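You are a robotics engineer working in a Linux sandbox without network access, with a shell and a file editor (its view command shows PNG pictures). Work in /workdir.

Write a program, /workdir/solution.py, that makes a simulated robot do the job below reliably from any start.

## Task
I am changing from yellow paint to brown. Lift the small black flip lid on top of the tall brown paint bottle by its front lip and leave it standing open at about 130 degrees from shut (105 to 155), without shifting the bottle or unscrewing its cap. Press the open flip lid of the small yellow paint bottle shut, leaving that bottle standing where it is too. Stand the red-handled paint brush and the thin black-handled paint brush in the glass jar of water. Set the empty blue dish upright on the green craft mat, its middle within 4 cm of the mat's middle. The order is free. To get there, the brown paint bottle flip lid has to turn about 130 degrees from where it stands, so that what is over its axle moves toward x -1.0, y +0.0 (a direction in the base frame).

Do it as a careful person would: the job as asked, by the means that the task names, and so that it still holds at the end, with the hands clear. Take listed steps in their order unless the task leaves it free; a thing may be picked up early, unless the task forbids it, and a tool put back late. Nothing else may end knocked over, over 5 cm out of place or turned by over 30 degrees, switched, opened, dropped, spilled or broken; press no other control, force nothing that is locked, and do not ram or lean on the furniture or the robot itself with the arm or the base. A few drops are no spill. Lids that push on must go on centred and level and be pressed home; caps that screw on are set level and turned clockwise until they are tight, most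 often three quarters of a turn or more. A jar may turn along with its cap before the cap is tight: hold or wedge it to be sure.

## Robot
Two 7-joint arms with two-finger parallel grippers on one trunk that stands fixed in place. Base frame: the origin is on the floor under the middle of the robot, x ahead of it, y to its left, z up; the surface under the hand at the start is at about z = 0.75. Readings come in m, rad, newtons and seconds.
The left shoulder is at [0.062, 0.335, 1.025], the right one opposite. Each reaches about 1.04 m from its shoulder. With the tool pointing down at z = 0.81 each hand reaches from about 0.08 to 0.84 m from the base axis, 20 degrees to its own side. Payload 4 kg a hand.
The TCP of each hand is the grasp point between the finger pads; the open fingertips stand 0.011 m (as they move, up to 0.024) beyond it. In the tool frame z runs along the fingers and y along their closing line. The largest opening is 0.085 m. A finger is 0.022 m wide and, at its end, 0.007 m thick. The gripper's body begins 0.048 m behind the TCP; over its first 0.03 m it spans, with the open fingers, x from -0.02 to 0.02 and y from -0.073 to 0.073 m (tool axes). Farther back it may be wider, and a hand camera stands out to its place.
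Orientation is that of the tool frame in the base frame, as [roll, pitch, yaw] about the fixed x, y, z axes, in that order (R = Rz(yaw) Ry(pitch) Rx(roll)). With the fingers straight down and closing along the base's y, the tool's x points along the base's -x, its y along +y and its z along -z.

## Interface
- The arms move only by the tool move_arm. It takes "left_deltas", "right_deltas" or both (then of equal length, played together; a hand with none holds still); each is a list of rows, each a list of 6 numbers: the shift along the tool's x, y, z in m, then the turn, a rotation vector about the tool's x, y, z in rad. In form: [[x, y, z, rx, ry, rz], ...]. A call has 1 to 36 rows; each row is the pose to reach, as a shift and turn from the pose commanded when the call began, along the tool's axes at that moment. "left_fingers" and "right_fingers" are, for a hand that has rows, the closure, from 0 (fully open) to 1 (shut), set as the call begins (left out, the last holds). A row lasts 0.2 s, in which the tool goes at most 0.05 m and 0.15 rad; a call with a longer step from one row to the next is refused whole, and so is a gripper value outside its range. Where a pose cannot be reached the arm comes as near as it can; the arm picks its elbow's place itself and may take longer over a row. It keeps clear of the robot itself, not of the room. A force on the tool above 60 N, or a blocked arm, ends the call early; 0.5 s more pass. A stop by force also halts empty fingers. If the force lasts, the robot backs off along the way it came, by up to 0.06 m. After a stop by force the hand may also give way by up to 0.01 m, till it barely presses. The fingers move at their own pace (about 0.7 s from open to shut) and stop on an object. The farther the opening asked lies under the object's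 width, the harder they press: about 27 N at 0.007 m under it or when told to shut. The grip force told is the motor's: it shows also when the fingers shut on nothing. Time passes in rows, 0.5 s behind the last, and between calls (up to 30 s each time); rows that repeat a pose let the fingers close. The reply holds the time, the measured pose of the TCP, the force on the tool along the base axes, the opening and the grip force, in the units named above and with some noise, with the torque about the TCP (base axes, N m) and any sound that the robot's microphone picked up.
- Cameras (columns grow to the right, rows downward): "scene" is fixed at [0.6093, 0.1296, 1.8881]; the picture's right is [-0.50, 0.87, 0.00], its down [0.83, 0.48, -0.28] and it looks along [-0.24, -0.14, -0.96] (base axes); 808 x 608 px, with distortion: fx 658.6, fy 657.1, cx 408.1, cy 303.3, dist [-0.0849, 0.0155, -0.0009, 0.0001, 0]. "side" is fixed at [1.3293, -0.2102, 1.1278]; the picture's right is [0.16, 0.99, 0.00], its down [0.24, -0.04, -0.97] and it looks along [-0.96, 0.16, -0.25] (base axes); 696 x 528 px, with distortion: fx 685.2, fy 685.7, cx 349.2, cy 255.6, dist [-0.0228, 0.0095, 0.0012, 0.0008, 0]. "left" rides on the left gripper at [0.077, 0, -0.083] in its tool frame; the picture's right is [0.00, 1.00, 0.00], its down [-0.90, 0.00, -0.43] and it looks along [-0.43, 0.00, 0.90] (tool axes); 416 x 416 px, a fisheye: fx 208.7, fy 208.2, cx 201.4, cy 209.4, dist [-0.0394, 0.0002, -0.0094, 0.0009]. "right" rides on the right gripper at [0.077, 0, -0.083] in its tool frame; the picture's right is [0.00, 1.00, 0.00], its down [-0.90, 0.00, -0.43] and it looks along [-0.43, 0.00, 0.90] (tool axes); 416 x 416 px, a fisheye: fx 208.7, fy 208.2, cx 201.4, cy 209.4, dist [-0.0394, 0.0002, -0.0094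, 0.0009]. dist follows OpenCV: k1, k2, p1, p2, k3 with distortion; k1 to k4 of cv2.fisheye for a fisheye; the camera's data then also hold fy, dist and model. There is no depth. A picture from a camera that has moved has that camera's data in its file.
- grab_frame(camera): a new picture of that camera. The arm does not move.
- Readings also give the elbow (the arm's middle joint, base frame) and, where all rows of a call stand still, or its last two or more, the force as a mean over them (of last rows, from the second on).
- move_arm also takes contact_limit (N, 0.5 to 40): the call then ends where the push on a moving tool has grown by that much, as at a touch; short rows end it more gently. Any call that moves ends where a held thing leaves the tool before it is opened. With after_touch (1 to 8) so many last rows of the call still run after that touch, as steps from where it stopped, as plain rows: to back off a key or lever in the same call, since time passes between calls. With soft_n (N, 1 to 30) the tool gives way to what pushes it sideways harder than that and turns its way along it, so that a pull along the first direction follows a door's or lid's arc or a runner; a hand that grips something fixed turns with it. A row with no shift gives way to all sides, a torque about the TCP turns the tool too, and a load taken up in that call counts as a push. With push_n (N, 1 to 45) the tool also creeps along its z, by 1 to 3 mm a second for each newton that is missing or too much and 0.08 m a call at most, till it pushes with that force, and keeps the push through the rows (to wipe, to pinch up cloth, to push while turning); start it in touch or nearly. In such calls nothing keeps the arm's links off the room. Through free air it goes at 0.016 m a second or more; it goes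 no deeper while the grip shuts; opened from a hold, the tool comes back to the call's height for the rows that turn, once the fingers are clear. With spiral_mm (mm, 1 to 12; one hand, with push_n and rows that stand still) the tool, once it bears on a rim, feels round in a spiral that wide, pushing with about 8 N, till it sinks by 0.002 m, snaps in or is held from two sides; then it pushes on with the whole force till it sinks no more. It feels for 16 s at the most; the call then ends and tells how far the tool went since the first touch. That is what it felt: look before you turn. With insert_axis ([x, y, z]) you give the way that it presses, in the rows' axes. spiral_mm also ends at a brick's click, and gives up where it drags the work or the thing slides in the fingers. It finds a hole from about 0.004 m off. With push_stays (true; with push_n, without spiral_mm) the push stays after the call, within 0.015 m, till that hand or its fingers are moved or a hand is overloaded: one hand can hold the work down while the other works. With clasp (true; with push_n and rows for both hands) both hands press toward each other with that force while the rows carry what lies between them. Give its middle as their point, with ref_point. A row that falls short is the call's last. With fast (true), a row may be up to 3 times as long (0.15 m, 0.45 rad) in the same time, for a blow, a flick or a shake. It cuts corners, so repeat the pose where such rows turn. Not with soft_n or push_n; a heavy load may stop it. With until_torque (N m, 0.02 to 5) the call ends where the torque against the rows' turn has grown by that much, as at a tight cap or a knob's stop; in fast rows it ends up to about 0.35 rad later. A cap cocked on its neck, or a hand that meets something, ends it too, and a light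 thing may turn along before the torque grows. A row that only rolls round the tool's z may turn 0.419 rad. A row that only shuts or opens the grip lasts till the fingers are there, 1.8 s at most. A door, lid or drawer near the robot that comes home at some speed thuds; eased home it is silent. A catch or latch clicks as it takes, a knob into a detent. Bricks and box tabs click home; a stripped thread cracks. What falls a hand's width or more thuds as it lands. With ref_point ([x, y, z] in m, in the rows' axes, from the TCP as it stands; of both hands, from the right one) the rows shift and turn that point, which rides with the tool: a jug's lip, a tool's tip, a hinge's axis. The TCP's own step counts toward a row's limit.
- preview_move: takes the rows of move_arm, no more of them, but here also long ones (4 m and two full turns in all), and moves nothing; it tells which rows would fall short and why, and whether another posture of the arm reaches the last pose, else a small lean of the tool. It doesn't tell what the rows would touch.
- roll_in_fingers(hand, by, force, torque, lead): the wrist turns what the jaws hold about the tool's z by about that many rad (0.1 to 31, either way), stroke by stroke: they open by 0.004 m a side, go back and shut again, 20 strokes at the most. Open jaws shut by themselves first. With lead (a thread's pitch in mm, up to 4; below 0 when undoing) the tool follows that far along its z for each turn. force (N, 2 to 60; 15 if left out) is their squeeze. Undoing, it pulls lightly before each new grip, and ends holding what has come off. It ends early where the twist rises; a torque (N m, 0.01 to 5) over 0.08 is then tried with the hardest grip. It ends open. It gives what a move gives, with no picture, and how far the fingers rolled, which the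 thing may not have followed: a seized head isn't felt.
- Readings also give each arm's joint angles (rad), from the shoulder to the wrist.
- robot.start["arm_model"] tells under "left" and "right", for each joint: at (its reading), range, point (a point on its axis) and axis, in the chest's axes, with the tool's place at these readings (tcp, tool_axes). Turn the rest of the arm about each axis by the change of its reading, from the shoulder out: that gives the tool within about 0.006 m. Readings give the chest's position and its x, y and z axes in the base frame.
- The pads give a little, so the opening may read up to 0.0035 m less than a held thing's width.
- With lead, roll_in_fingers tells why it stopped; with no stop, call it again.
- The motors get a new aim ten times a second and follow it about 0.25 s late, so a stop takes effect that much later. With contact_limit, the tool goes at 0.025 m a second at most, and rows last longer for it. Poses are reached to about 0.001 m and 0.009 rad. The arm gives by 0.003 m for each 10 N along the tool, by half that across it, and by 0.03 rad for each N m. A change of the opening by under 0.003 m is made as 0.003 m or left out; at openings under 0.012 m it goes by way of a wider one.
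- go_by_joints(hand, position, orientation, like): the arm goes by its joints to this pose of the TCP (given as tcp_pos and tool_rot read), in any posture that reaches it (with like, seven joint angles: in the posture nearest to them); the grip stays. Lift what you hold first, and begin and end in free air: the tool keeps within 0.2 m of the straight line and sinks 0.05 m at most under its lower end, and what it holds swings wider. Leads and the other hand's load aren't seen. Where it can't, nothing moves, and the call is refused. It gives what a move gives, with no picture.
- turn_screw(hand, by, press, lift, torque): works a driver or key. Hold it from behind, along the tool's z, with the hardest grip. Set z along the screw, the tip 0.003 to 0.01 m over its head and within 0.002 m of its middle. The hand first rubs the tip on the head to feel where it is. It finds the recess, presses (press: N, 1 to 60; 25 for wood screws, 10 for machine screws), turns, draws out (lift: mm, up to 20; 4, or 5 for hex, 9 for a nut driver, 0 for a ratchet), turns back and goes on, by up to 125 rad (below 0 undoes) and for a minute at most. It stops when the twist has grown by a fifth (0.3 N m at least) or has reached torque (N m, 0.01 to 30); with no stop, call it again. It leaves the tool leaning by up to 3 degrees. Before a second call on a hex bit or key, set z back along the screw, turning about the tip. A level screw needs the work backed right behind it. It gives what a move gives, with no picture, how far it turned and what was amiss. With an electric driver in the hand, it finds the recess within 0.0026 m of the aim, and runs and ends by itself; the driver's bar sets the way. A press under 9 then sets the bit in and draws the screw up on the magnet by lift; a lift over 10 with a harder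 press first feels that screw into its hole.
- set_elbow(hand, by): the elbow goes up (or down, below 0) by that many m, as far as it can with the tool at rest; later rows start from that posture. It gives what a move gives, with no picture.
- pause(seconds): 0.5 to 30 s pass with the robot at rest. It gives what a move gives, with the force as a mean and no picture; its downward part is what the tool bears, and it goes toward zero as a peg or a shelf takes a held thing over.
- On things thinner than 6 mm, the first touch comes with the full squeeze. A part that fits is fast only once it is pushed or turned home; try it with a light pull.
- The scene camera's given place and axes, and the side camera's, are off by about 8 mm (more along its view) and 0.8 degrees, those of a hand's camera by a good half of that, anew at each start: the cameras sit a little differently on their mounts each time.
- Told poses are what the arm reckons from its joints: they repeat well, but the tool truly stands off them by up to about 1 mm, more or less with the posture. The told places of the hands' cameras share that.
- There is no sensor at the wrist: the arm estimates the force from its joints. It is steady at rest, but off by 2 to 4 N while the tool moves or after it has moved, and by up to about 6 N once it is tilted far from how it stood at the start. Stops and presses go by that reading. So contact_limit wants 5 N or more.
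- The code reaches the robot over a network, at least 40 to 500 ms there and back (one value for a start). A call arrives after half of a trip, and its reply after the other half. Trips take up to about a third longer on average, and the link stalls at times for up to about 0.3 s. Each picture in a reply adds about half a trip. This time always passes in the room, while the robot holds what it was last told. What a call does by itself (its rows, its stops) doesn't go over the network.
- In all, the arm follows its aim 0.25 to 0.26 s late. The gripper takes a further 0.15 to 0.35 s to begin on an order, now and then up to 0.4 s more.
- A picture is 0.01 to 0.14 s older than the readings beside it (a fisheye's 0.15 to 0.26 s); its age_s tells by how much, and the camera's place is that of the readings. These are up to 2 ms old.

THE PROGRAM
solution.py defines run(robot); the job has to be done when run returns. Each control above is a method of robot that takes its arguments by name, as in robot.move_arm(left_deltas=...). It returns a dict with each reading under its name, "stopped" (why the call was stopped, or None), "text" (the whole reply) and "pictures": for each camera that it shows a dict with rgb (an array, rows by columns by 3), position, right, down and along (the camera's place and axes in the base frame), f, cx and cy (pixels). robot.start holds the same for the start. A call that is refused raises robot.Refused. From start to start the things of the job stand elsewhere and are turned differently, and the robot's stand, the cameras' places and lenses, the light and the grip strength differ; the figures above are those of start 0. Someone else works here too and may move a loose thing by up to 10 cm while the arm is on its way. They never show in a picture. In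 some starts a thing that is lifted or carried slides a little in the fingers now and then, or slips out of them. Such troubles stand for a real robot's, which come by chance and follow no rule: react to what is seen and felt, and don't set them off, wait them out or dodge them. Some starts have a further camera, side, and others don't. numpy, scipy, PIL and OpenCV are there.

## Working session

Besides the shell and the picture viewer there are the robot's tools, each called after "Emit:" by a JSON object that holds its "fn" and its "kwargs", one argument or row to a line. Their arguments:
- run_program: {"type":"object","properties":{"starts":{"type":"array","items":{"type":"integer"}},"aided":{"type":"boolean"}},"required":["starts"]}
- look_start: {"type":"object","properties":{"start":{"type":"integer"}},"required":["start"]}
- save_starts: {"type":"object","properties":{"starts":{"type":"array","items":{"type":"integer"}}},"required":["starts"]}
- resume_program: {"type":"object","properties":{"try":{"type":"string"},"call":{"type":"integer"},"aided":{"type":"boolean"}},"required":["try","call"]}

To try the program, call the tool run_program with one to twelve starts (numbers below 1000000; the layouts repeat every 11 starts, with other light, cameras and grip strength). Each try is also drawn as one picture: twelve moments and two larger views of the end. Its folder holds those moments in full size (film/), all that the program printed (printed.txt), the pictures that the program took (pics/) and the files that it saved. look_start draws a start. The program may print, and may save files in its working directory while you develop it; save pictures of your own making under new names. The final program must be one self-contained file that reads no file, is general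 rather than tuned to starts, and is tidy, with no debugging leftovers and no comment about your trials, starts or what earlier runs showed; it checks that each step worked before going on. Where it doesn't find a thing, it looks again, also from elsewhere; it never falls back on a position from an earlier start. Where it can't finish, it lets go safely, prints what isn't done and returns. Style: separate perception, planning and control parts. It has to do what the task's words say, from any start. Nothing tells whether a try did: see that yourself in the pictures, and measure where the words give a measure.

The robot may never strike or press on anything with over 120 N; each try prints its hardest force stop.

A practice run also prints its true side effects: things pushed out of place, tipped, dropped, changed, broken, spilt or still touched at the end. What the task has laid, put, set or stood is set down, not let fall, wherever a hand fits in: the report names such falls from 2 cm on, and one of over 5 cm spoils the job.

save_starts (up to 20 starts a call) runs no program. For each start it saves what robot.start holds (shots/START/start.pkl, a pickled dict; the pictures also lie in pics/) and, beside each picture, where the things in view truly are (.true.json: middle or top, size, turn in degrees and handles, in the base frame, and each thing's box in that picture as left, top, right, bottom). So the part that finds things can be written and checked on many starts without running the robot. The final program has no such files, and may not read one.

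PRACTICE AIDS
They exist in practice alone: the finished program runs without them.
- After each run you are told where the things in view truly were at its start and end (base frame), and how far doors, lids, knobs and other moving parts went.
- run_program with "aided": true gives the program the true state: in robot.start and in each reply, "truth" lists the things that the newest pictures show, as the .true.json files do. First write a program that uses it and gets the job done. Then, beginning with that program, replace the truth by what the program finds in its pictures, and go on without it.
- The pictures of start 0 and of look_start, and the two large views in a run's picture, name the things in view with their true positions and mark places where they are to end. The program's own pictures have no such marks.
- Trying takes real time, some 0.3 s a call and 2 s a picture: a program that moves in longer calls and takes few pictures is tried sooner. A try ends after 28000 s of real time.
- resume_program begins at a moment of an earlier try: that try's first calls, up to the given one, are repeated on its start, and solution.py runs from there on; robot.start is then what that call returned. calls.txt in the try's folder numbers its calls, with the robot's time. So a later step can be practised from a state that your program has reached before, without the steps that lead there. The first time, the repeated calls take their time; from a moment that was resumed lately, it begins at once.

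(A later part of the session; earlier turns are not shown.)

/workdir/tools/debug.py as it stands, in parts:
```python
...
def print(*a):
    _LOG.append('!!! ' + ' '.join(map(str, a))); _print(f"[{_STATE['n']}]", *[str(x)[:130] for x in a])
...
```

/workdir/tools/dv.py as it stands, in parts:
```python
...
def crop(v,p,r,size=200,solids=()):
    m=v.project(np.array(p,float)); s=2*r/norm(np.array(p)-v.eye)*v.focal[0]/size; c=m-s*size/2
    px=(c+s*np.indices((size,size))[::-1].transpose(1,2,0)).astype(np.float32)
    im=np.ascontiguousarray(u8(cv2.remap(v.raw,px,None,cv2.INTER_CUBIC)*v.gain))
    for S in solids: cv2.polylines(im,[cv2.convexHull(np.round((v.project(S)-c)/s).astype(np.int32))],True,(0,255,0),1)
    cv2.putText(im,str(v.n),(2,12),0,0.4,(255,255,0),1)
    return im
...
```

Emit:
{"fn": "run_program", "kwargs": {
  "starts": [183,184,185,186,187,188,189,190,191,192,193]
}}

```text
start 183: the program ran to its end; ended at 794 s after 448 calls; force stops 0; side effects: none; picture: runs/041_start183/film.png
truly, at the start (base frame, m): brown paint bottle flip lid middle [0.537, 0.151, 0.9], turned to -0.0 degrees (shut 0.0, open 165.0); flat paint brush middle [0.564, -0.225, 0.754], turned -180.0 degrees; brush water jar middle [0.425, -0.285, 0.797], turned 90.0 degrees; round paint brush middle [0.679, -0.225, 0.754], turned -179.0 degrees; blue mixing dish middle [0.505, -0.195, 0.764], turned 90.0 degrees; green craft mat middle [0.403, 0.351, 0.751], turned 145.0 degrees; yellow paint bottle flip lid middle [0.403, -0.153, 0.855], turned to 100.0 degrees (shut 0.0, open 165.0); brown paint bottle cap middle [0.537, 0.151, 0.889], turned 90.0 degrees; brown paint bottle middle [0.537, 0.151, 0.821], turned 90.0 degrees; decoupage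 glue bottle flip lid middle [0.596, 0.16, 0.842], turned to -0.0 degrees (shut 0.0, open 165.0); white paint bottle flip lid middle [0.391, -0.195, 0.846], turned to -0.0 degrees (shut 0.0, open 165.0); loaded glue stick middle [0.237, 0.061, 0.881], slid to 0.0 (shut 0.0, open 0.055); decoupage glue bottle cap middle [0.595, 0.16, 0.832], turned 98.0 degrees; white paint bottle cap middle [0.39, -0.195, 0.835], turned 75.0 degrees; yellow paint bottle cap middle [0.42, -0.15, 0.835], turned 100.0 degrees; hot glue gun middle [0.254, 0.044, 0.827], turned 90.0 degrees
truly, at the end (base frame, m): brown paint bottle flip lid middle [0.513, 0.15, 0.907], turned to 124.2 degrees (shut 0.0, open 165.0); flat paint brush middle [0.422, -0.268, 0.836], turned 11.0 degrees; brush water jar middle [0.425, -0.285, 0.797], turned 90.0 degrees; round paint brush middle [0.431, -0.268, 0.833], turned 40.0 degrees; blue mixing dish middle [0.403, 0.351, 0.766], turned 90.0 degrees; green craft mat middle [0.403, 0.351, 0.751], turned 145.0 degrees; yellow paint bottle flip lid middle [0.42, -0.15, 0.846], turned to -0.0 degrees (shut 0.0, open 165.0); heat tool plug middle [0.312, -0.398, 0.789], turned 90.0 degrees; heat tool switch middle [0.485, -0.489, 0.803], slid to 0.0 (shut 0.0, open 0.006); craft heat tool middle [0.489, -0.461, 0.776], turned 82.0 degrees; glue gun plug middle [0.312, -0.302, 0.789], turned 90.0 degrees
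truly, parts that move: brown paint bottle flip lid turns from 0 (shut) to 165 (open) degrees: -0 at the start, -0 to 124.2 on the way, 124.2 at the end; yellow paint bottle flip lid turns from 0 (shut) to 165 (open) degrees: 100 at the start, -0 to 100 on the way, -0 at the end; decoupage glue bottle flip lid turns from 0 (shut) to 165 (open) degrees: -0 at the start, -0 to -0 on the way, -0 at the end; white paint bottle flip lid turns from 0 (shut) to 165 (open) degrees: -0 at the start, -0 to -0 on the way, -0 at the end; loaded glue stick slides from 0 (shut) to 55 (open) mm: 0 at the start, 0 to 0 on the way, 0 at the end; glue gun trigger turns from 0 (shut) to 20 (open) degrees: -0 at the start, -0 to -0 on the way, -0 at the end; heat tool switch slides from 0 (shut) to 6 (open) mm: 0 at the start, 0 to 0 on the way, 0 at the end
The job is done.

start 184: the program ran to its end; ended at 759 s after 444 calls; force stops 0; side effects: none; picture: runs/041_start184/film.png
truly, at the start (base frame, m): brown paint bottle flip lid middle [0.587, 0.051, 0.9], turned to -0.0 degrees (shut 0.0, open 165.0); flat paint brush middle [0.614, -0.325, 0.754], turned -180.0 degrees; brush water jar middle [0.475, -0.385, 0.797], turned 90.0 degrees; round paint brush middle [0.729, -0.325, 0.754], turned -179.0 degrees; blue mixing dish middle [0.555, -0.295, 0.764], turned 90.0 degrees; green craft mat middle [0.453, 0.251, 0.751], turned 145.0 degrees; yellow paint bottle flip lid middle [0.453, -0.253, 0.855], turned to 100.0 degrees (shut 0.0, open 165.0); white paint bottle flip lid middle [0.441, -0.295, 0.846], turned to -0.0 degrees (shut 0.0, open 165.0); white paint bottle cap middle [0.44, -0.295, 0.835], turned 75.0 degrees; brown paint bottle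 cap middle [0.587, 0.051, 0.889], turned 90.0 degrees; yellow paint bottle cap middle [0.47, -0.25, 0.835], turned 100.0 degrees; white paint bottle middle [0.44, -0.295, 0.794], turned 75.0 degrees; yellow paint bottle middle [0.47, -0.25, 0.794], turned 100.0 degrees; loaded glue stick middle [0.287, -0.039, 0.881], slid to 0.0 (shut 0.0, open 0.055); brown paint bottle middle [0.587, 0.051, 0.821], turned 90.0 degrees; glue gun plug middle [0.362, -0.402, 0.789], turned 90.0 degrees
truly, at the end (base frame, m): brown paint bottle flip lid middle [0.563, 0.052, 0.906], turned to 125.3 degrees (shut 0.0, open 165.0); flat paint brush middle [0.473, -0.403, 0.837], turned 151.0 degrees; brush water jar middle [0.475, -0.385, 0.797], turned 90.0 degrees; round paint brush middle [0.465, -0.398, 0.832], turned 146.0 degrees; blue mixing dish middle [0.453, 0.248, 0.766], turned 90.0 degrees; green craft mat middle [0.453, 0.251, 0.751], turned 145.0 degrees; yellow paint bottle flip lid middle [0.47, -0.25, 0.846], turned to -0.0 degrees (shut 0.0, open 165.0); heat tool plug middle [0.362, -0.498, 0.789], turned 90.0 degrees; glue gun plug middle [0.362, -0.402, 0.789], turned 90.0 degrees; heat tool switch middle [0.535, -0.589, 0.803], slid to 0.0 (shut 0.0, open 0.006); craft heat tool middle [0.539, -0.561, 0.776], turned 82.0 degrees; white paint bottle flip lid middle [0.441, -0.295, 0.846], turned to -0.0 degrees (shut 0.0, open 165.0); white paint bottle cap middle [0.44, -0.295, 0.835], turned 75.0 degrees
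truly, parts that move: brown paint bottle flip lid turns from 0 (shut) to 165 (open) degrees: -0 at the start, -0 to 125.3 on the way, 125.3 at the end; yellow paint bottle flip lid turns from 0 (shut) to 165 (open) degrees: 100 at the start, -0 to 100 on the way, -0 at the end; white paint bottle flip lid turns from 0 (shut) to 165 (open) degrees: -0 at the start, -0 to -0 on the way, -0 at the end; loaded glue stick slides from 0 (shut) to 55 (open) mm: 0 at the start, 0 to 0 on the way, 0 at the end; decoupage glue bottle flip lid turns from 0 (shut) to 165 (open) degrees: -0 at the start, -0 to -0 on the way, -0 at the end; glue gun trigger turns from 0 (shut) to 20 (open) degrees: -0 at the start, -0 to -0 on the way, -0 at the end; heat tool switch slides from 0 (shut) to 6 (open) mm: 0 at the start, 0 to 0 on the way, 0 at the end
The job is done.

start 185: the program ran to its end; ended at 821 s after 443 calls; force stops 0; side effects: none; picture: runs/041_start185/film.png
truly, at the start (base frame, m): brown paint bottle flip lid middle [0.587, 0.151, 0.9], turned to -0.0 degrees (shut 0.0, open 165.0); flat paint brush middle [0.614, -0.225, 0.754], turned -180.0 degrees; brush water jar middle [0.475, -0.285, 0.797], turned 90.0 degrees; round paint brush middle [0.729, -0.225, 0.754], turned -179.0 degrees; blue mixing dish middle [0.555, -0.195, 0.764], turned 90.0 degrees; green craft mat middle [0.453, 0.351, 0.751], turned 145.0 degrees; yellow paint bottle flip lid middle [0.453, -0.153, 0.855], turned to 100.0 degrees (shut 0.0, open 165.0); brown paint bottle cap middle [0.587, 0.151, 0.889], turned 90.0 degrees; loaded glue stick middle [0.287, 0.061, 0.881], slid to 0.0 (shut 0.0, open 0.055); white paint bottle flip lid middle [0.441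, -0.195, 0.846], turned to -0.0 degrees (shut 0.0, open 165.0); white paint bottle cap middle [0.44, -0.195, 0.835], turned 75.0 degrees; yellow paint bottle cap middle [0.47, -0.15, 0.835], turned 100.0 degrees; hot glue gun middle [0.304, 0.044, 0.827], turned 90.0 degrees; brown paint bottle middle [0.587, 0.151, 0.821], turned 90.0 degrees; decoupage glue bottle flip lid middle [0.646, 0.16, 0.842], turned to -0.0 degrees (shut 0.0, open 165.0); decoupage glue bottle cap middle [0.645, 0.16, 0.832], turned 98.0 degrees
truly, at the end (base frame, m): brown paint bottle flip lid middle [0.563, 0.15, 0.906], turned to 130.3 degrees (shut 0.0, open 165.0); flat paint brush middle [0.49, -0.295, 0.836], turned -144.0 degrees; brush water jar middle [0.475, -0.285, 0.797], turned 90.0 degrees; round paint brush middle [0.475, -0.305, 0.836], turned 173.0 degrees; blue mixing dish middle [0.454, 0.35, 0.766], turned 90.0 degrees; green craft mat middle [0.453, 0.351, 0.751], turned 145.0 degrees; yellow paint bottle flip lid middle [0.469, -0.15, 0.846], turned to -0.0 degrees (shut 0.0, open 165.0); heat tool plug middle [0.362, -0.398, 0.789], turned 90.0 degrees; heat tool switch middle [0.535, -0.489, 0.803], slid to 0.0 (shut 0.0, open 0.006); glue gun plug middle [0.362, -0.302, 0.789], turned 90.0 degrees; craft heat tool middle [0.539, -0.461, 0.776], turned 82.0 degrees
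truly, parts that move: brown paint bottle flip lid turns from 0 (shut) to 165 (open) degrees: -0 at the start, -0 to 130.3 on the way, 130.3 at the end; yellow paint bottle flip lid turns from 0 (shut) to 165 (open) degrees: 100 at the start, -0 to 100 on the way, -0 at the end; loaded glue stick slides from 0 (shut) to 55 (open) mm: 0 at the start, 0 to 0 on the way, 0 at the end; white paint bottle flip lid turns from 0 (shut) to 165 (open) degrees: -0 at the start, -0 to -0 on the way, -0 at the end; decoupage glue bottle flip lid turns from 0 (shut) to 165 (open) degrees: -0 at the start, -0 to -0 on the way, -0 at the end; glue gun trigger turns from 0 (shut) to 20 (open) degrees: -0 at the start, -0 to -0 on the way, -0 at the end; glue gun switch slides from 0 (shut) to 5 (open) mm: -0 at the start, -0 to -0 on the way, -0 at the end; heat tool switch slides from 0 (shut) to 6 (open) mm: 0 at the start, 0 to 0 on the way, 0 at the end
The job is done.

start 186: the program ran to its end; ended at 794 s after 444 calls; force stops 0; side effects: none; picture: runs/041_start186/film.png
truly, at the start (base frame, m): brown paint bottle flip lid middle [0.537, 0.101, 0.9], turned to -0.0 degrees (shut 0.0, open 165.0); flat paint brush middle [0.564, -0.275, 0.754], turned -180.0 degrees; brush water jar middle [0.425, -0.335, 0.797], turned 90.0 degrees; round paint brush middle [0.679, -0.275, 0.754], turned -179.0 degrees; blue mixing dish middle [0.505, -0.245, 0.764], turned 90.0 degrees; green craft mat middle [0.403, 0.301, 0.751], turned 145.0 degrees; yellow paint bottle flip lid middle [0.403, -0.203, 0.855], turned to 100.0 degrees (shut 0.0, open 165.0); brown paint bottle cap middle [0.537, 0.101, 0.889], turned 90.0 degrees; white paint bottle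 flip lid middle [0.391, -0.245, 0.846], turned to -0.0 degrees (shut 0.0, open 165.0); white paint bottle cap middle [0.39, -0.245, 0.835], turned 75.0 degrees; yellow paint bottle cap middle [0.42, -0.2, 0.835], turned 100.0 degrees; brown paint bottle middle [0.537, 0.101, 0.821], turned 90.0 degrees; decoupage glue bottle flip lid middle [0.596, 0.11, 0.842], turned to -0.0 degrees (shut 0.0, open 165.0); decoupage glue bottle cap middle [0.595, 0.11, 0.832], turned 98.0 degrees; white paint bottle middle [0.39, -0.245, 0.794], turned 75.0 degrees; yellow paint bottle middle [0.42, -0.2, 0.794], turned 100.0 degrees
truly, at the end (base frame, m): brown paint bottle flip lid middle [0.512, 0.102, 0.906], turned to 128.8 degrees (shut 0.0, open 165.0); flat paint brush middle [0.416, -0.351, 0.836], turned 161.0 degrees; brush water jar middle [0.425, -0.335, 0.797], turned 90.0 degrees; round paint brush middle [0.426, -0.352, 0.832], turned 147.0 degrees; blue mixing dish middle [0.403, 0.299, 0.766], turned 90.0 degrees; green craft mat middle [0.403, 0.301, 0.751], turned 145.0 degrees; yellow paint bottle flip lid middle [0.421, -0.2, 0.846], turned to -0.0 degrees (shut 0.0, open 165.0); heat tool plug middle [0.312, -0.448, 0.789], turned 90.0 degrees; heat tool switch middle [0.485, -0.539, 0.803], slid to 0.0 (shut 0.0, open 0.006); glue gun plug middle [0.312, -0.352, 0.789], turned 90.0 degrees; craft heat tool middle [0.489, -0.511, 0.776], turned 82.0 degrees
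truly, parts that move: brown paint bottle flip lid turns from 0 (shut) to 165 (open) degrees: -0 at the start, -0 to 128.8 on the way, 128.8 at the end; yellow paint bottle flip lid turns from 0 (shut) to 165 (open) degrees: 100 at the start, -0 to 100 on the way, -0 at the end; white paint bottle flip lid turns from 0 (shut) to 165 (open) degrees: -0 at the start, -0 to -0 on the way, -0 at the end; decoupage glue bottle flip lid turns from 0 (shut) to 165 (open) degrees: -0 at the start, -0 to -0 on the way, -0 at the end; loaded glue stick slides from 0 (shut) to 55 (open) mm: 0 at the start, 0 to 0 on the way, 0 at the end; glue gun trigger turns from 0 (shut) to 20 (open) degrees: -0 at the start, -0 to -0 on the way, -0 at the end; heat tool switch slides from 0 (shut) to 6 (open) mm: 0 at the start, 0 to 0 on the way, 0 at the end
The job is done.

start 187: the program ran to its end; ended at 888 s after 443 calls; force stops 0; side effects: none; picture: runs/041_start187/film.png
truly, at the start (base frame, m): brown paint bottle flip lid middle [0.537, 0.101, 0.9], turned to -0.0 degrees (shut 0.0, open 165.0); flat paint brush middle [0.564, -0.275, 0.754], turned -180.0 degrees; brush water jar middle [0.41, -0.329, 0.797], turned 6.0 degrees; round paint brush middle [0.679, -0.275, 0.754], turned -179.0 degrees; blue mixing dish middle [0.505, -0.245, 0.764], turned 90.0 degrees; green craft mat middle [0.403, 0.301, 0.751], turned 145.0 degrees; yellow paint bottle flip lid middle [0.403, -0.203, 0.855], turned to 100.0 degrees (shut 0.0, open 165.0); brown paint bottle cap middle [0.537, 0.101, 0.889], turned 90.0 degrees; white paint bottle flip lid middle [0.391, -0.245, 0.846], turned to -0.0 degrees (shut 0.0, open 165.0); white paint bottle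 cap middle [0.39, -0.245, 0.835], turned 75.0 degrees; yellow paint bottle cap middle [0.42, -0.2, 0.835], turned 100.0 degrees; decoupage glue bottle flip lid middle [0.596, 0.11, 0.842], turned to -0.0 degrees (shut 0.0, open 165.0); brown paint bottle middle [0.537, 0.101, 0.821], turned 90.0 degrees; decoupage glue bottle cap middle [0.595, 0.11, 0.832], turned 98.0 degrees; white paint bottle middle [0.39, -0.245, 0.794], turned 75.0 degrees; loaded glue stick middle [0.237, 0.011, 0.881], slid to 0.0 (shut 0.0, open 0.055)
truly, at the end (base frame, m): brown paint bottle flip lid middle [0.512, 0.102, 0.905], turned to 133.0 degrees (shut 0.0, open 165.0); flat paint brush middle [0.417, -0.346, 0.837], turned -167.0 degrees; brush water jar middle [0.41, -0.329, 0.797], turned 6.0 degrees; round paint brush middle [0.426, -0.34, 0.834], turned 149.0 degrees; blue mixing dish middle [0.404, 0.297, 0.766], turned 86.0 degrees; green craft mat middle [0.403, 0.301, 0.751], turned 145.0 degrees; yellow paint bottle flip lid middle [0.421, -0.2, 0.846], turned to -0.0 degrees (shut 0.0, open 165.0); heat tool plug middle [0.312, -0.448, 0.789], turned 90.0 degrees; heat tool switch middle [0.485, -0.539, 0.803], slid to 0.0 (shut 0.0, open 0.006); glue gun plug middle [0.312, -0.352, 0.789], turned 90.0 degrees; craft heat tool middle [0.489, -0.511, 0.776], turned 82.0 degrees
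truly, parts that move: brown paint bottle flip lid turns from 0 (shut) to 165 (open) degrees: -0 at the start, -0 to 133 on the way, 133 at the end; yellow paint bottle flip lid turns from 0 (shut) to 165 (open) degrees: 100 at the start, -0 to 100 on the way, -0 at the end; white paint bottle flip lid turns from 0 (shut) to 165 (open) degrees: -0 at the start, -0 to -0 on the way, -0 at the end; decoupage glue bottle flip lid turns from 0 (shut) to 165 (open) degrees: -0 at the start, -0 to -0 on the way, -0 at the end; loaded glue stick slides from 0 (shut) to 55 (open) mm: 0 at the start, 0 to 0 on the way, 0 at the end; heat tool switch slides from 0 (shut) to 6 (open) mm: 0 at the start, 0 to 0 on the way, 0 at the end; glue gun trigger turns from 0 (shut) to 20 (open) degrees: -0 at the start, -0 to -0 on the way, -0 at the end
The job is done.

start 188: the program ran to its end; ended at 852 s after 444 calls; force stops 0; side effects: none; picture: runs/041_start188/film.png
truly, at the start (base frame, m): brown paint bottle flip lid middle [0.538, 0.05, 0.9], turned to -0.0 degrees (shut 0.0, open 165.0); flat paint brush middle [0.564, -0.325, 0.754], turned -180.0 degrees; brush water jar middle [0.415, -0.373, 0.797], turned -82.0 degrees; round paint brush middle [0.679, -0.325, 0.754], turned -179.0 degrees; blue mixing dish middle [0.505, -0.295, 0.764], turned 90.0 degrees; green craft mat middle [0.404, 0.25, 0.751], turned 145.0 degrees; yellow paint bottle flip lid middle [0.403, -0.253, 0.855], turned to 100.0 degrees (shut 0.0, open 165.0); white paint bottle flip lid middle [0.39, -0.295, 0.846], turned to -0.0 degrees (shut 0.0, open 165.0); white paint bottle cap middle [0.39, -0.295, 0.835], turned 75.0 degrees; brown paint bottle cap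 middle [0.537, 0.05, 0.889], turned 90.0 degrees; yellow paint bottle cap middle [0.42, -0.25, 0.835], turned 100.0 degrees; glue gun plug middle [0.311, -0.402, 0.789], turned 90.0 degrees; heat tool plug middle [0.311, -0.498, 0.789], turned 90.0 degrees; white paint bottle middle [0.39, -0.295, 0.794], turned 75.0 degrees; craft heat tool middle [0.488, -0.561, 0.776], turned 82.0 degrees; yellow paint bottle middle [0.42, -0.25, 0.794], turned 100.0 degrees
truly, at the end (base frame, m): brown paint bottle flip lid middle [0.512, 0.052, 0.905], turned to 131.8 degrees (shut 0.0, open 165.0); flat paint brush middle [0.403, -0.389, 0.837], turned 156.0 degrees; brush water jar middle [0.415, -0.375, 0.797], turned -83.0 degrees; round paint brush middle [0.411, -0.392, 0.832], turned 144.0 degrees; blue mixing dish middle [0.402, 0.248, 0.766], turned 90.0 degrees; green craft mat middle [0.404, 0.25, 0.751], turned 145.0 degrees; yellow paint bottle flip lid middle [0.42, -0.25, 0.846], turned to -0.0 degrees (shut 0.0, open 165.0); heat tool plug middle [0.311, -0.498, 0.789], turned 90.0 degrees; glue gun plug middle [0.311, -0.402, 0.789], turned 90.0 degrees; heat tool switch middle [0.484, -0.59, 0.803], slid to 0.0 (shut 0.0, open 0.006); craft heat tool middle [0.488, -0.561, 0.776], turned 82.0 degrees; white paint bottle flip lid middle [0.39, -0.295, 0.846], turned to -0.0 degrees (shut 0.0, open 165.0); white paint bottle cap middle [0.39, -0.295, 0.835], turned 75.0 degrees
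truly, parts that move: brown paint bottle flip lid turns from 0 (shut) to 165 (open) degrees: -0 at the start, -0 to 131.8 on the way, 131.8 at the end; yellow paint bottle flip lid turns from 0 (shut) to 165 (open) degrees: 100 at the start, -0 to 100 on the way, -0 at the end; white paint bottle flip lid turns from 0 (shut) to 165 (open) degrees: -0 at the start, -0 to -0 on the way, -0 at the end; decoupage glue bottle flip lid turns from 0 (shut) to 165 (open) degrees: -0 at the start, -0 to -0 on the way, -0 at the end; loaded glue stick slides from 0 (shut) to 55 (open) mm: 0 at the start, 0 to 0 on the way, 0 at the end; glue gun trigger turns from 0 (shut) to 20 (open) degrees: -0 at the start, -0 to -0 on the way, -0 at the end; heat tool switch slides from 0 (shut) to 6 (open) mm: 0 at the start, 0 to 0 on the way, 0 at the end; fairy light switch slides from 0 (shut) to 6 (open) mm: 0 at the start, 0 to 0 on the way, 0 at the end
The job is done.

start 189: the program ran to its end; ended at 826 s after 444 calls; force stops 0; side effects: none; picture: runs/041_start189/film.png
truly, at the start (base frame, m): brown paint bottle flip lid middle [0.587, 0.101, 0.9], turned to -0.0 degrees (shut 0.0, open 165.0); flat paint brush middle [0.614, -0.275, 0.754], turned -180.0 degrees; brush water jar middle [0.461, -0.338, 0.797], turned 0.0 degrees; round paint brush middle [0.729, -0.275, 0.754], turned -179.0 degrees; blue mixing dish middle [0.555, -0.245, 0.764], turned 90.0 degrees; green craft mat middle [0.453, 0.301, 0.751], turned 145.0 degrees; yellow paint bottle flip lid middle [0.453, -0.203, 0.855], turned to 100.0 degrees (shut 0.0, open 165.0); loaded glue stick middle [0.287, 0.011, 0.881], slid to 0.0 (shut 0.0, open 0.055); white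 paint bottle flip lid middle [0.441, -0.245, 0.846], turned to -0.0 degrees (shut 0.0, open 165.0); white paint bottle cap middle [0.44, -0.245, 0.835], turned 75.0 degrees; hot glue gun middle [0.304, -0.006, 0.827], turned 90.0 degrees; brown paint bottle cap middle [0.587, 0.101, 0.889], turned 90.0 degrees; yellow paint bottle cap middle [0.47, -0.2, 0.835], turned 100.0 degrees; glue gun trigger middle [0.301, -0.004, 0.806], turned to -0.0 degrees (shut 0.0, open 20.0); white paint bottle middle [0.44, -0.245, 0.794], turned 75.0 degrees; yellow paint bottle middle [0.47, -0.2, 0.794], turned 100.0 degrees
truly, at the end (base frame, m): brown paint bottle flip lid middle [0.562, 0.1, 0.906], turned to 129.3 degrees (shut 0.0, open 165.0); flat paint brush middle [0.465, -0.356, 0.837], turned -141.0 degrees; brush water jar middle [0.461, -0.338, 0.797], turned 0.0 degrees; round paint brush middle [0.478, -0.346, 0.834], turned -151.0 degrees; blue mixing dish middle [0.455, 0.3, 0.766], turned 90.0 degrees; green craft mat middle [0.453, 0.301, 0.751], turned 145.0 degrees; yellow paint bottle flip lid middle [0.469, -0.201, 0.846], turned to -0.0 degrees (shut 0.0, open 165.0); heat tool plug middle [0.362, -0.448, 0.789], turned 90.0 degrees; heat tool switch middle [0.535, -0.539, 0.803], slid to 0.0 (shut 0.0, open 0.006); glue gun plug middle [0.362, -0.352, 0.789], turned 90.0 degrees; craft heat tool middle [0.539, -0.511, 0.776], turned 82.0 degrees
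truly, parts that move: brown paint bottle flip lid turns from 0 (shut) to 165 (open) degrees: -0 at the start, -0 to 129.3 on the way, 129.3 at the end; yellow paint bottle flip lid turns from 0 (shut) to 165 (open) degrees: 100 at the start, -0 to 100 on the way, -0 at the end; loaded glue stick slides from 0 (shut) to 55 (open) mm: 0 at the start, 0 to 0 on the way, 0 at the end; white paint bottle flip lid turns from 0 (shut) to 165 (open) degrees: -0 at the start, -0 to -0 on the way, -0 at the end; glue gun trigger turns from 0 (shut) to 20 (open) degrees: -0 at the start, -0 to -0 on the way, -0 at the end; heat tool switch slides from 0 (shut) to 6 (open) mm: 0 at the start, 0 to 0 on the way, 0 at the end; glue gun switch slides from 0 (shut) to 5 (open) mm: -0 at the start, -0 to -0 on the way, -0 at the end; decoupage glue bottle flip lid turns from 0 (shut) to 165 (open) degrees: -0 at the start, -0 to -0 on the way, -0 at the end
The job is done.

start 190: the program ran to its end; ended at 845 s after 487 calls; force stops 0; side effects: none; picture: runs/041_start190/film.png
truly, at the start (base frame, m): brown paint bottle flip lid middle [0.637, 0.101, 0.9], turned to -0.0 degrees (shut 0.0, open 165.0); flat paint brush middle [0.664, -0.275, 0.754], turned -180.0 degrees; brush water jar middle [0.546, -0.336, 0.797], turned -179.0 degrees; round paint brush middle [0.779, -0.275, 0.754], turned -179.0 degrees; blue mixing dish middle [0.605, -0.245, 0.764], turned 90.0 degrees; green craft mat middle [0.503, 0.301, 0.751], turned 145.0 degrees; yellow paint bottle flip lid middle [0.503, -0.203, 0.855], turned to 100.0 degrees (shut 0.0, open 165.0); white paint bottle flip lid middle [0.491, -0.245, 0.846], turned to -0.0 degrees (shut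 0.0, open 165.0); white paint bottle cap middle [0.49, -0.245, 0.835], turned 75.0 degrees; yellow paint bottle cap middle [0.52, -0.2, 0.835], turned 100.0 degrees; white paint bottle middle [0.49, -0.245, 0.794], turned 75.0 degrees; glue gun plug middle [0.412, -0.352, 0.789], turned 90.0 degrees; yellow paint bottle middle [0.52, -0.2, 0.794], turned 100.0 degrees; heat tool plug middle [0.412, -0.448, 0.789], turned 90.0 degrees; yellow paint dish middle [0.615, -0.155, 0.764], turned 90.0 degrees; loaded glue stick middle [0.337, 0.011, 0.881], slid to 0.0 (shut 0.0, open 0.055)
truly, at the end (base frame, m): brown paint bottle flip lid middle [0.615, 0.099, 0.908], turned to 118.8 degrees (shut 0.0, open 165.0); flat paint brush middle [0.541, -0.353, 0.836], turned 176.0 degrees; brush water jar middle [0.546, -0.336, 0.797], turned -179.0 degrees; round paint brush middle [0.55, -0.352, 0.832], turned 173.0 degrees; blue mixing dish middle [0.505, 0.301, 0.766], turned 91.0 degrees; green craft mat middle [0.503, 0.301, 0.751], turned 145.0 degrees; yellow paint bottle flip lid middle [0.518, -0.2, 0.846], turned to -0.0 degrees (shut 0.0, open 165.0); heat tool plug middle [0.412, -0.448, 0.789], turned 90.0 degrees; glue gun plug middle [0.412, -0.352, 0.789], turned 90.0 degrees; heat tool switch middle [0.585, -0.539, 0.803], slid to 0.0 (shut 0.0, open 0.006)
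truly, parts that move: brown paint bottle flip lid turns from 0 (shut) to 165 (open) degrees: -0 at the start, -0 to 118.8 on the way, 118.8 at the end; yellow paint bottle flip lid turns from 0 (shut) to 165 (open) degrees: 100 at the start, -0 to 100 on the way, -0 at the end; white paint bottle flip lid turns from 0 (shut) to 165 (open) degrees: -0 at the start, -0 to -0 on the way, -0 at the end; loaded glue stick slides from 0 (shut) to 55 (open) mm: 0 at the start, 0 to 0 on the way, 0 at the end; heat tool switch slides from 0 (shut) to 6 (open) mm: 0 at the start, 0 to 0 on the way, 0 at the end; glue gun switch slides from 0 (shut) to 5 (open) mm: -0 at the start, -0 to -0 on the way, -0 at the end; glue gun trigger turns from 0 (shut) to 20 (open) degrees: -0 at the start, -0 to -0 on the way, -0 at the end; decoupage glue bottle flip lid turns from 0 (shut) to 165 (open) degrees: -0 at the start, -0 to -0 on the way, -0 at the end
The job is done.

start 191: the program ran to its end; ended at 1139 s after 591 calls; force stops 0; side effects: none; picture: runs/041_start191/film.png
truly, at the start (base frame, m): brown paint bottle flip lid middle [0.587, 0.151, 0.9], turned to -0.0 degrees (shut 0.0, open 165.0); flat paint brush middle [0.614, -0.225, 0.754], turned -180.0 degrees; brush water jar middle [0.469, -0.277, 0.797], turned -174.0 degrees; round paint brush middle [0.729, -0.225, 0.754], turned -179.0 degrees; blue mixing dish middle [0.555, -0.195, 0.764], turned 90.0 degrees; green craft mat middle [0.453, 0.351, 0.751], turned 145.0 degrees; yellow paint bottle flip lid middle [0.453, -0.153, 0.855], turned to 100.0 degrees (shut 0.0, open 165.0); white paint bottle flip lid middle [0.441, -0.195, 0.846], turned to -0.0 degrees (shut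 0.0, open 165.0); brown paint bottle cap middle [0.587, 0.151, 0.889], turned 90.0 degrees; white paint bottle cap middle [0.44, -0.195, 0.835], turned 75.0 degrees; loaded glue stick middle [0.287, 0.061, 0.881], slid to 0.0 (shut 0.0, open 0.055); yellow paint bottle cap middle [0.47, -0.15, 0.835], turned 100.0 degrees; glue gun plug middle [0.362, -0.302, 0.789], turned 90.0 degrees; white paint bottle middle [0.44, -0.195, 0.794], turned 75.0 degrees; hot glue gun middle [0.304, 0.044, 0.827], turned 90.0 degrees; yellow paint bottle middle [0.47, -0.15, 0.794], turned 100.0 degrees
truly, at the end (base frame, m): brown paint bottle flip lid middle [0.563, 0.15, 0.906], turned to 127.4 degrees (shut 0.0, open 165.0); flat paint brush middle [0.482, -0.29, 0.836], turned -137.0 degrees; brush water jar middle [0.469, -0.277, 0.797], turned -174.0 degrees; round paint brush middle [0.488, -0.282, 0.834], turned -171.0 degrees; blue mixing dish middle [0.453, 0.352, 0.766], turned 91.0 degrees; green craft mat middle [0.453, 0.351, 0.751], turned 145.0 degrees; yellow paint bottle flip lid middle [0.47, -0.15, 0.846], turned to -0.0 degrees (shut 0.0, open 165.0); heat tool plug middle [0.362, -0.398, 0.789], turned 90.0 degrees; heat tool switch middle [0.535, -0.489, 0.803], slid to 0.0 (shut 0.0, open 0.006); glue gun plug middle [0.362, -0.302, 0.789], turned 90.0 degrees; craft heat tool middle [0.539, -0.461, 0.776], turned 82.0 degrees
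truly, parts that move: brown paint bottle flip lid turns from 0 (shut) to 165 (open) degrees: -0 at the start, -0 to 127.4 on the way, 127.4 at the end; yellow paint bottle flip lid turns from 0 (shut) to 165 (open) degrees: 100 at the start, -0 to 100 on the way, -0 at the end; white paint bottle flip lid turns from 0 (shut) to 165 (open) degrees: -0 at the start, -0 to -0 on the way, -0 at the end; loaded glue stick slides from 0 (shut) to 55 (open) mm: 0 at the start, 0 to 0 on the way, 0 at the end; decoupage glue bottle flip lid turns from 0 (shut) to 165 (open) degrees: -0 at the start, -0 to -0 on the way, -0 at the end; glue gun trigger turns from 0 (shut) to 20 (open) degrees: -0 at the start, -0 to -0 on the way, -0 at the end; glue gun switch slides from 0 (shut) to 5 (open) mm: -0 at the start, -0 to -0 on the way, -0 at the end; heat tool switch slides from 0 (shut) to 6 (open) mm: 0 at the start, 0 to 0 on the way, 0 at the end
Trying to stand the black brush in the jar: what the hand held has slipped out
The job is done.

start 192: the program ran to its end; ended at 872 s after 444 calls; force stops 0; side effects: none; picture: runs/041_start192/film.png
truly, at the start (base frame, m): brown paint bottle flip lid middle [0.587, 0.101, 0.9], turned to -0.0 degrees (shut 0.0, open 165.0); flat paint brush middle [0.614, -0.275, 0.754], turned -180.0 degrees; brush water jar middle [0.518, -0.336, 0.797], turned -178.0 degrees; round paint brush middle [0.729, -0.275, 0.754], turned -179.0 degrees; blue mixing dish middle [0.555, -0.245, 0.764], turned 90.0 degrees; green craft mat middle [0.453, 0.301, 0.751], turned 145.0 degrees; yellow paint bottle flip lid middle [0.453, -0.203, 0.855], turned to 100.0 degrees (shut 0.0, open 165.0); white paint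 bottle flip lid middle [0.441, -0.245, 0.846], turned to -0.0 degrees (shut 0.0, open 165.0); white paint bottle cap middle [0.44, -0.245, 0.835], turned 75.0 degrees; yellow paint bottle cap middle [0.47, -0.2, 0.835], turned 100.0 degrees; white paint bottle middle [0.44, -0.245, 0.794], turned 75.0 degrees; glue gun plug middle [0.362, -0.352, 0.789], turned 90.0 degrees; yellow paint bottle middle [0.47, -0.2, 0.794], turned 100.0 degrees; heat tool plug middle [0.362, -0.448, 0.789], turned 90.0 degrees; yellow paint dish middle [0.565, -0.155, 0.764], turned 90.0 degrees; craft heat tool middle [0.539, -0.511, 0.776], turned 82.0 degrees
truly, at the end (base frame, m): brown paint bottle flip lid middle [0.562, 0.1, 0.906], turned to 130.0 degrees (shut 0.0, open 165.0); flat paint brush middle [0.506, -0.351, 0.837], turned 177.0 degrees; brush water jar middle [0.518, -0.336, 0.797], turned -178.0 degrees; round paint brush middle [0.521, -0.354, 0.834], turned 165.0 degrees; blue mixing dish middle [0.455, 0.3, 0.766], turned 90.0 degrees; green craft mat middle [0.453, 0.301, 0.751], turned 145.0 degrees; yellow paint bottle flip lid middle [0.469, -0.2, 0.846], turned to -0.0 degrees (shut 0.0, open 165.0); heat tool plug middle [0.362, -0.448, 0.789], turned 90.0 degrees; heat tool switch middle [0.535, -0.539, 0.803], slid to 0.0 (shut 0.0, open 0.006); glue gun plug middle [0.362, -0.352, 0.789], turned 90.0 degrees; craft heat tool middle [0.539, -0.511, 0.776], turned 82.0 degrees
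truly, parts that move: brown paint bottle flip lid turns from 0 (shut) to 165 (open) degrees: -0 at the start, -0 to 130 on the way, 130 at the end; yellow paint bottle flip lid turns from 0 (shut) to 165 (open) degrees: 100 at the start, -0 to 100 on the way, -0 at the end; white paint bottle flip lid turns from 0 (shut) to 165 (open) degrees: -0 at the start, -0 to -0 on the way, -0 at the end; loaded glue stick slides from 0 (shut) to 55 (open) mm: 0 at the start, 0 to 0 on the way, 0 at the end; glue gun trigger turns from 0 (shut) to 20 (open) degrees: -0 at the start, -0 to -0 on the way, -0 at the end; glue gun switch slides from 0 (shut) to 5 (open) mm: -0 at the start, -0 to -0 on the way, -0 at the end; decoupage glue bottle flip lid turns from 0 (shut) to 165 (open) degrees: -0 at the start, -0 to -0 on the way, -0 at the end; heat tool switch slides from 0 (shut) to 6 (open) mm: 0 at the start, 0 to 0 on the way, 0 at the end
The job is done.

start 193: the program ran to its end; ended at 788 s after 443 calls; force stops 0; side effects: none; picture: runs/041_start193/film.png
truly, at the start (base frame, m): brown paint bottle flip lid middle [0.637, 0.101, 0.9], turned to -0.0 degrees (shut 0.0, open 165.0); flat paint brush middle [0.664, -0.275, 0.754], turned -180.0 degrees; brush water jar middle [0.525, -0.335, 0.797], turned 90.0 degrees; round paint brush middle [0.779, -0.275, 0.754], turned -179.0 degrees; blue mixing dish middle [0.605, -0.245, 0.764], turned 90.0 degrees; green craft mat middle [0.503, 0.301, 0.751], turned 145.0 degrees; yellow paint bottle flip lid middle [0.503, -0.203, 0.855], turned to 100.0 degrees (shut 0.0, open 165.0); loaded glue stick middle [0.337, 0.011, 0.881], slid to 0.0 (shut 0.0, open 0.055); brown paint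 bottle cap middle [0.637, 0.101, 0.889], turned 90.0 degrees; white paint bottle flip lid middle [0.491, -0.245, 0.846], turned to -0.0 degrees (shut 0.0, open 165.0); white paint bottle cap middle [0.49, -0.245, 0.835], turned 75.0 degrees; hot glue gun middle [0.354, -0.006, 0.827], turned 90.0 degrees; yellow paint bottle cap middle [0.52, -0.2, 0.835], turned 100.0 degrees; glue gun plug middle [0.412, -0.352, 0.789], turned 90.0 degrees; glue gun trigger middle [0.351, -0.003, 0.806], turned to -0.0 degrees (shut 0.0, open 20.0); brown paint bottle middle [0.637, 0.101, 0.821], turned 90.0 degrees
truly, at the end (base frame, m): brown paint bottle flip lid middle [0.613, 0.1, 0.907], turned to 122.2 degrees (shut 0.0, open 165.0); flat paint brush middle [0.523, -0.317, 0.836], turned -8.0 degrees; brush water jar middle [0.525, -0.335, 0.797], turned 90.0 degrees; round paint brush middle [0.532, -0.319, 0.832], turned -41.0 degrees; blue mixing dish middle [0.505, 0.302, 0.766], turned 90.0 degrees; green craft mat middle [0.503, 0.301, 0.751], turned 145.0 degrees; yellow paint bottle flip lid middle [0.519, -0.2, 0.846], turned to -0.0 degrees (shut 0.0, open 165.0); heat tool plug middle [0.412, -0.448, 0.789], turned 90.0 degrees; glue gun plug middle [0.412, -0.352, 0.789], turned 90.0 degrees; heat tool switch middle [0.585, -0.539, 0.803], slid to 0.0 (shut 0.0, open 0.006)
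truly, parts that move: brown paint bottle flip lid turns from 0 (shut) to 165 (open) degrees: -0 at the start, -0 to 122.2 on the way, 122.2 at the end; yellow paint bottle flip lid turns from 0 (shut) to 165 (open) degrees: 100 at the start, -0 to 100 on the way, -0 at the end; loaded glue stick slides from 0 (shut) to 55 (open) mm: 0 at the start, 0 to 0 on the way, 0 at the end; white paint bottle flip lid turns from 0 (shut) to 165 (open) degrees: -0 at the start, -0 to -0 on the way, -0 at the end; glue gun trigger turns from 0 (shut) to 20 (open) degrees: -0 at the start, -0 to -0 on the way, -0 at the end; glue gun switch slides from 0 (shut) to 5 (open) mm: -0 at the start, -0 to -0 on the way, -0 at the end; decoupage glue bottle flip lid turns from 0 (shut) to 165 (open) degrees: -0 at the start, -0 to -0 on the way, -0 at the end; heat tool switch slides from 0 (shut) to 6 (open) mm: 0 at the start, 0 to 0 on the way, 0 at the end
The job is done.
```

```bash
cd /workdir; ls runs/041_start190/pics | grep png | tr '\n' ' ' | sed 's/.png//g' | cut -c380-760; echo; ls runs/041_start191/pics | grep png | tr '\n' ' ' | sed 's/.png//g' | cut -c700-1400; md5sum solution.py
```

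```text
left 182_left 185_left 188_left 192_left 195_left 199_left 202_left 207_left 210_left 213_left 217_left 228_left 230_right 255_left 258_left 261_left 264_left 275_left 277_right 302_left 305_left 308_left 311_left 317_right 320_right 323_right 326_right 330_right 333_right 336_right 339_right 346_right 352_right 355_right 358_right 368_right 371_right 374_right 377_right 381_rig

37_right 340_right 343_right 346_right 353_right 367_right 370_right 373_right 376_right 380_right 383_right 386_right 389_right 395_left 398_left 401_left 404_left 407_left 410_left 414_left 417_left 421_right 424_right 427_right 430_right 434_right 437_right 440_right 443_right 449_left 452_left 455_left 458_left 463_left 467_left 471_left 474_left 478_left 483_left 488_left 493_left 500_right 504_right 507_right 510_right 514_right 519_right 524_right 530_right 535_right 538_right 541_right 544_right 551_right 557_right 561_right 564_right 574_right 577_right 580_right 583_right 587_right 590_right 593_right 596_right 601_left 604_left 607_left 610_left 614_left 618_left 621_left 624_left 
ee883e15a3bed6588725d7e8f006a602  solution.py
```

View /workdir/runs/041_start191/film.png

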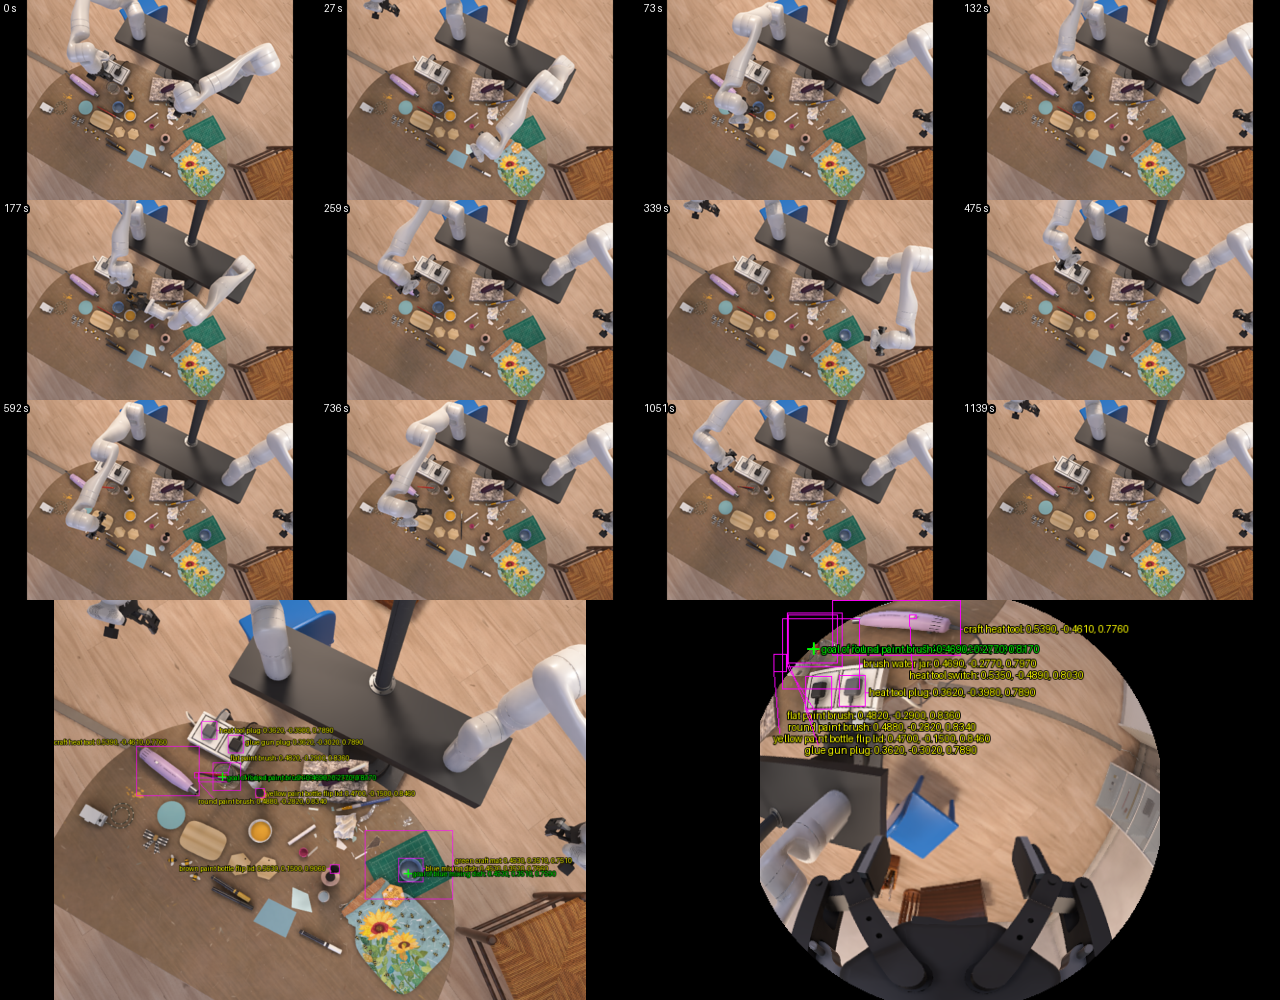

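```bash
cd /workdir; python3 - <<'P'
from PIL import Image
W=Image.new('RGB',(416*4,416*2))
for i,n in enumerate(['255_left','261_left','302_left','308_left']):
    m=Image.open(f'/workdir/runs/041_start190/pics/{n}.png').convert('RGB').crop((110,10,310,210)).resize((416,416),Image.LANCZOS)
    W.paste(m,(416*i,0))
import glob
print([p[-13:] for p in sorted(glob.glob('/workdir/runs/041_start191/pics/3[3-9]*.png'))])
for i,n in enumerate(['353_right','386_right','440_right','541_right']):
    W.paste(Image.open(f'/workdir/runs/041_start191/pics/{n}.png').convert('RGB'),(416*i,416))
W.save('/tmp/m190.png')
P
```

```text
['333_right.png', '337_right.png', '340_right.png', '343_right.png', '346_right.png', '353_right.png', '367_right.png', '370_right.png', '373_right.png', '376_right.png', '380_right.png', '383_right.png', '386_right.png', '389_right.png', '/395_left.png', '/398_left.png']
```

View /tmp/m190.png

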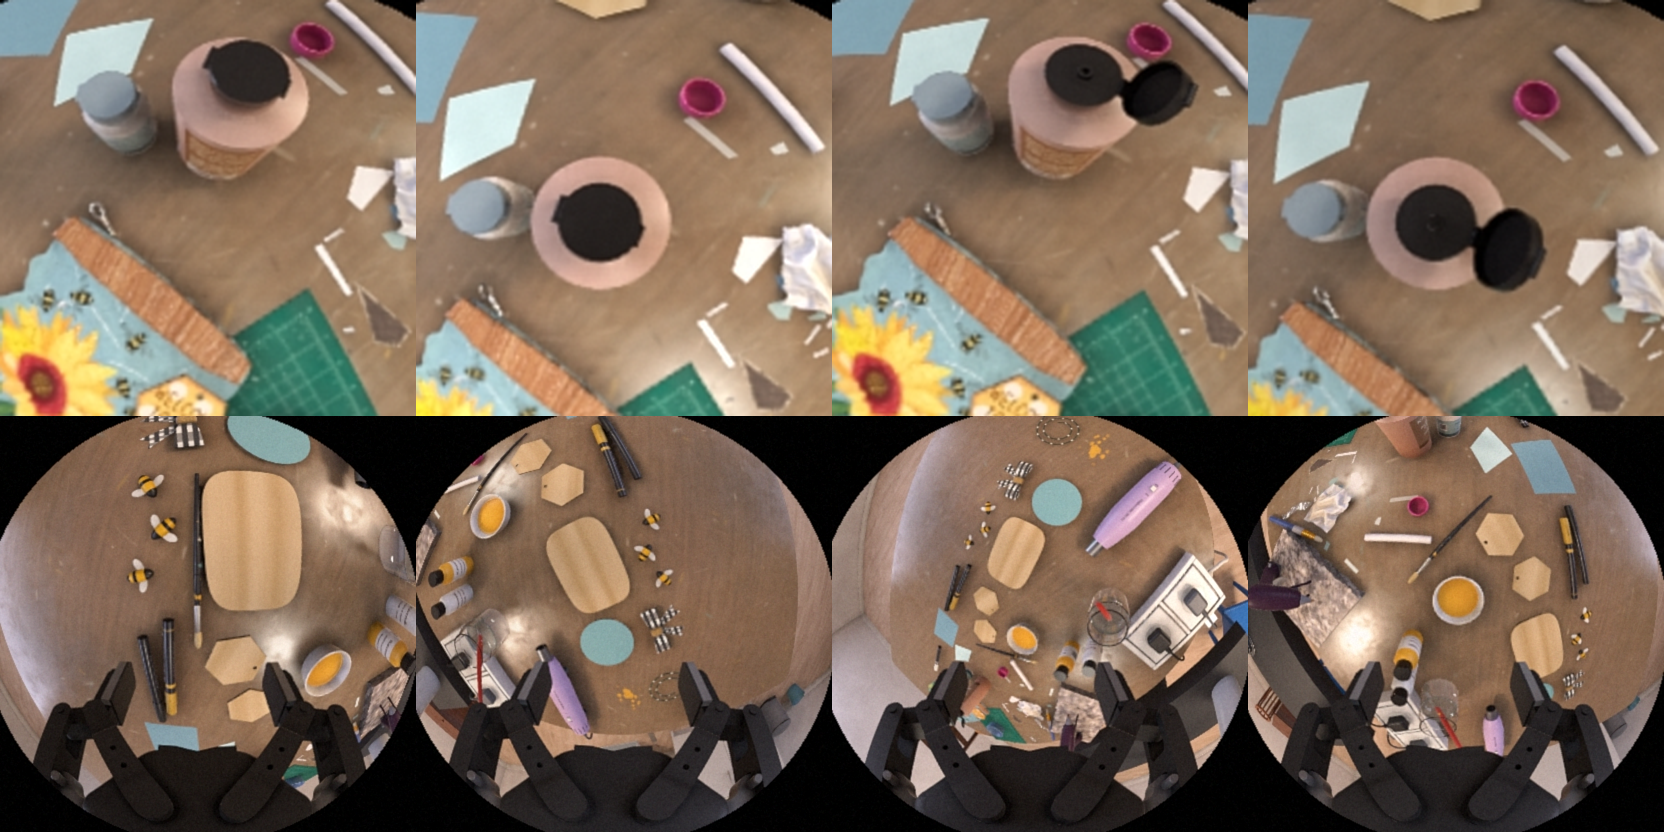

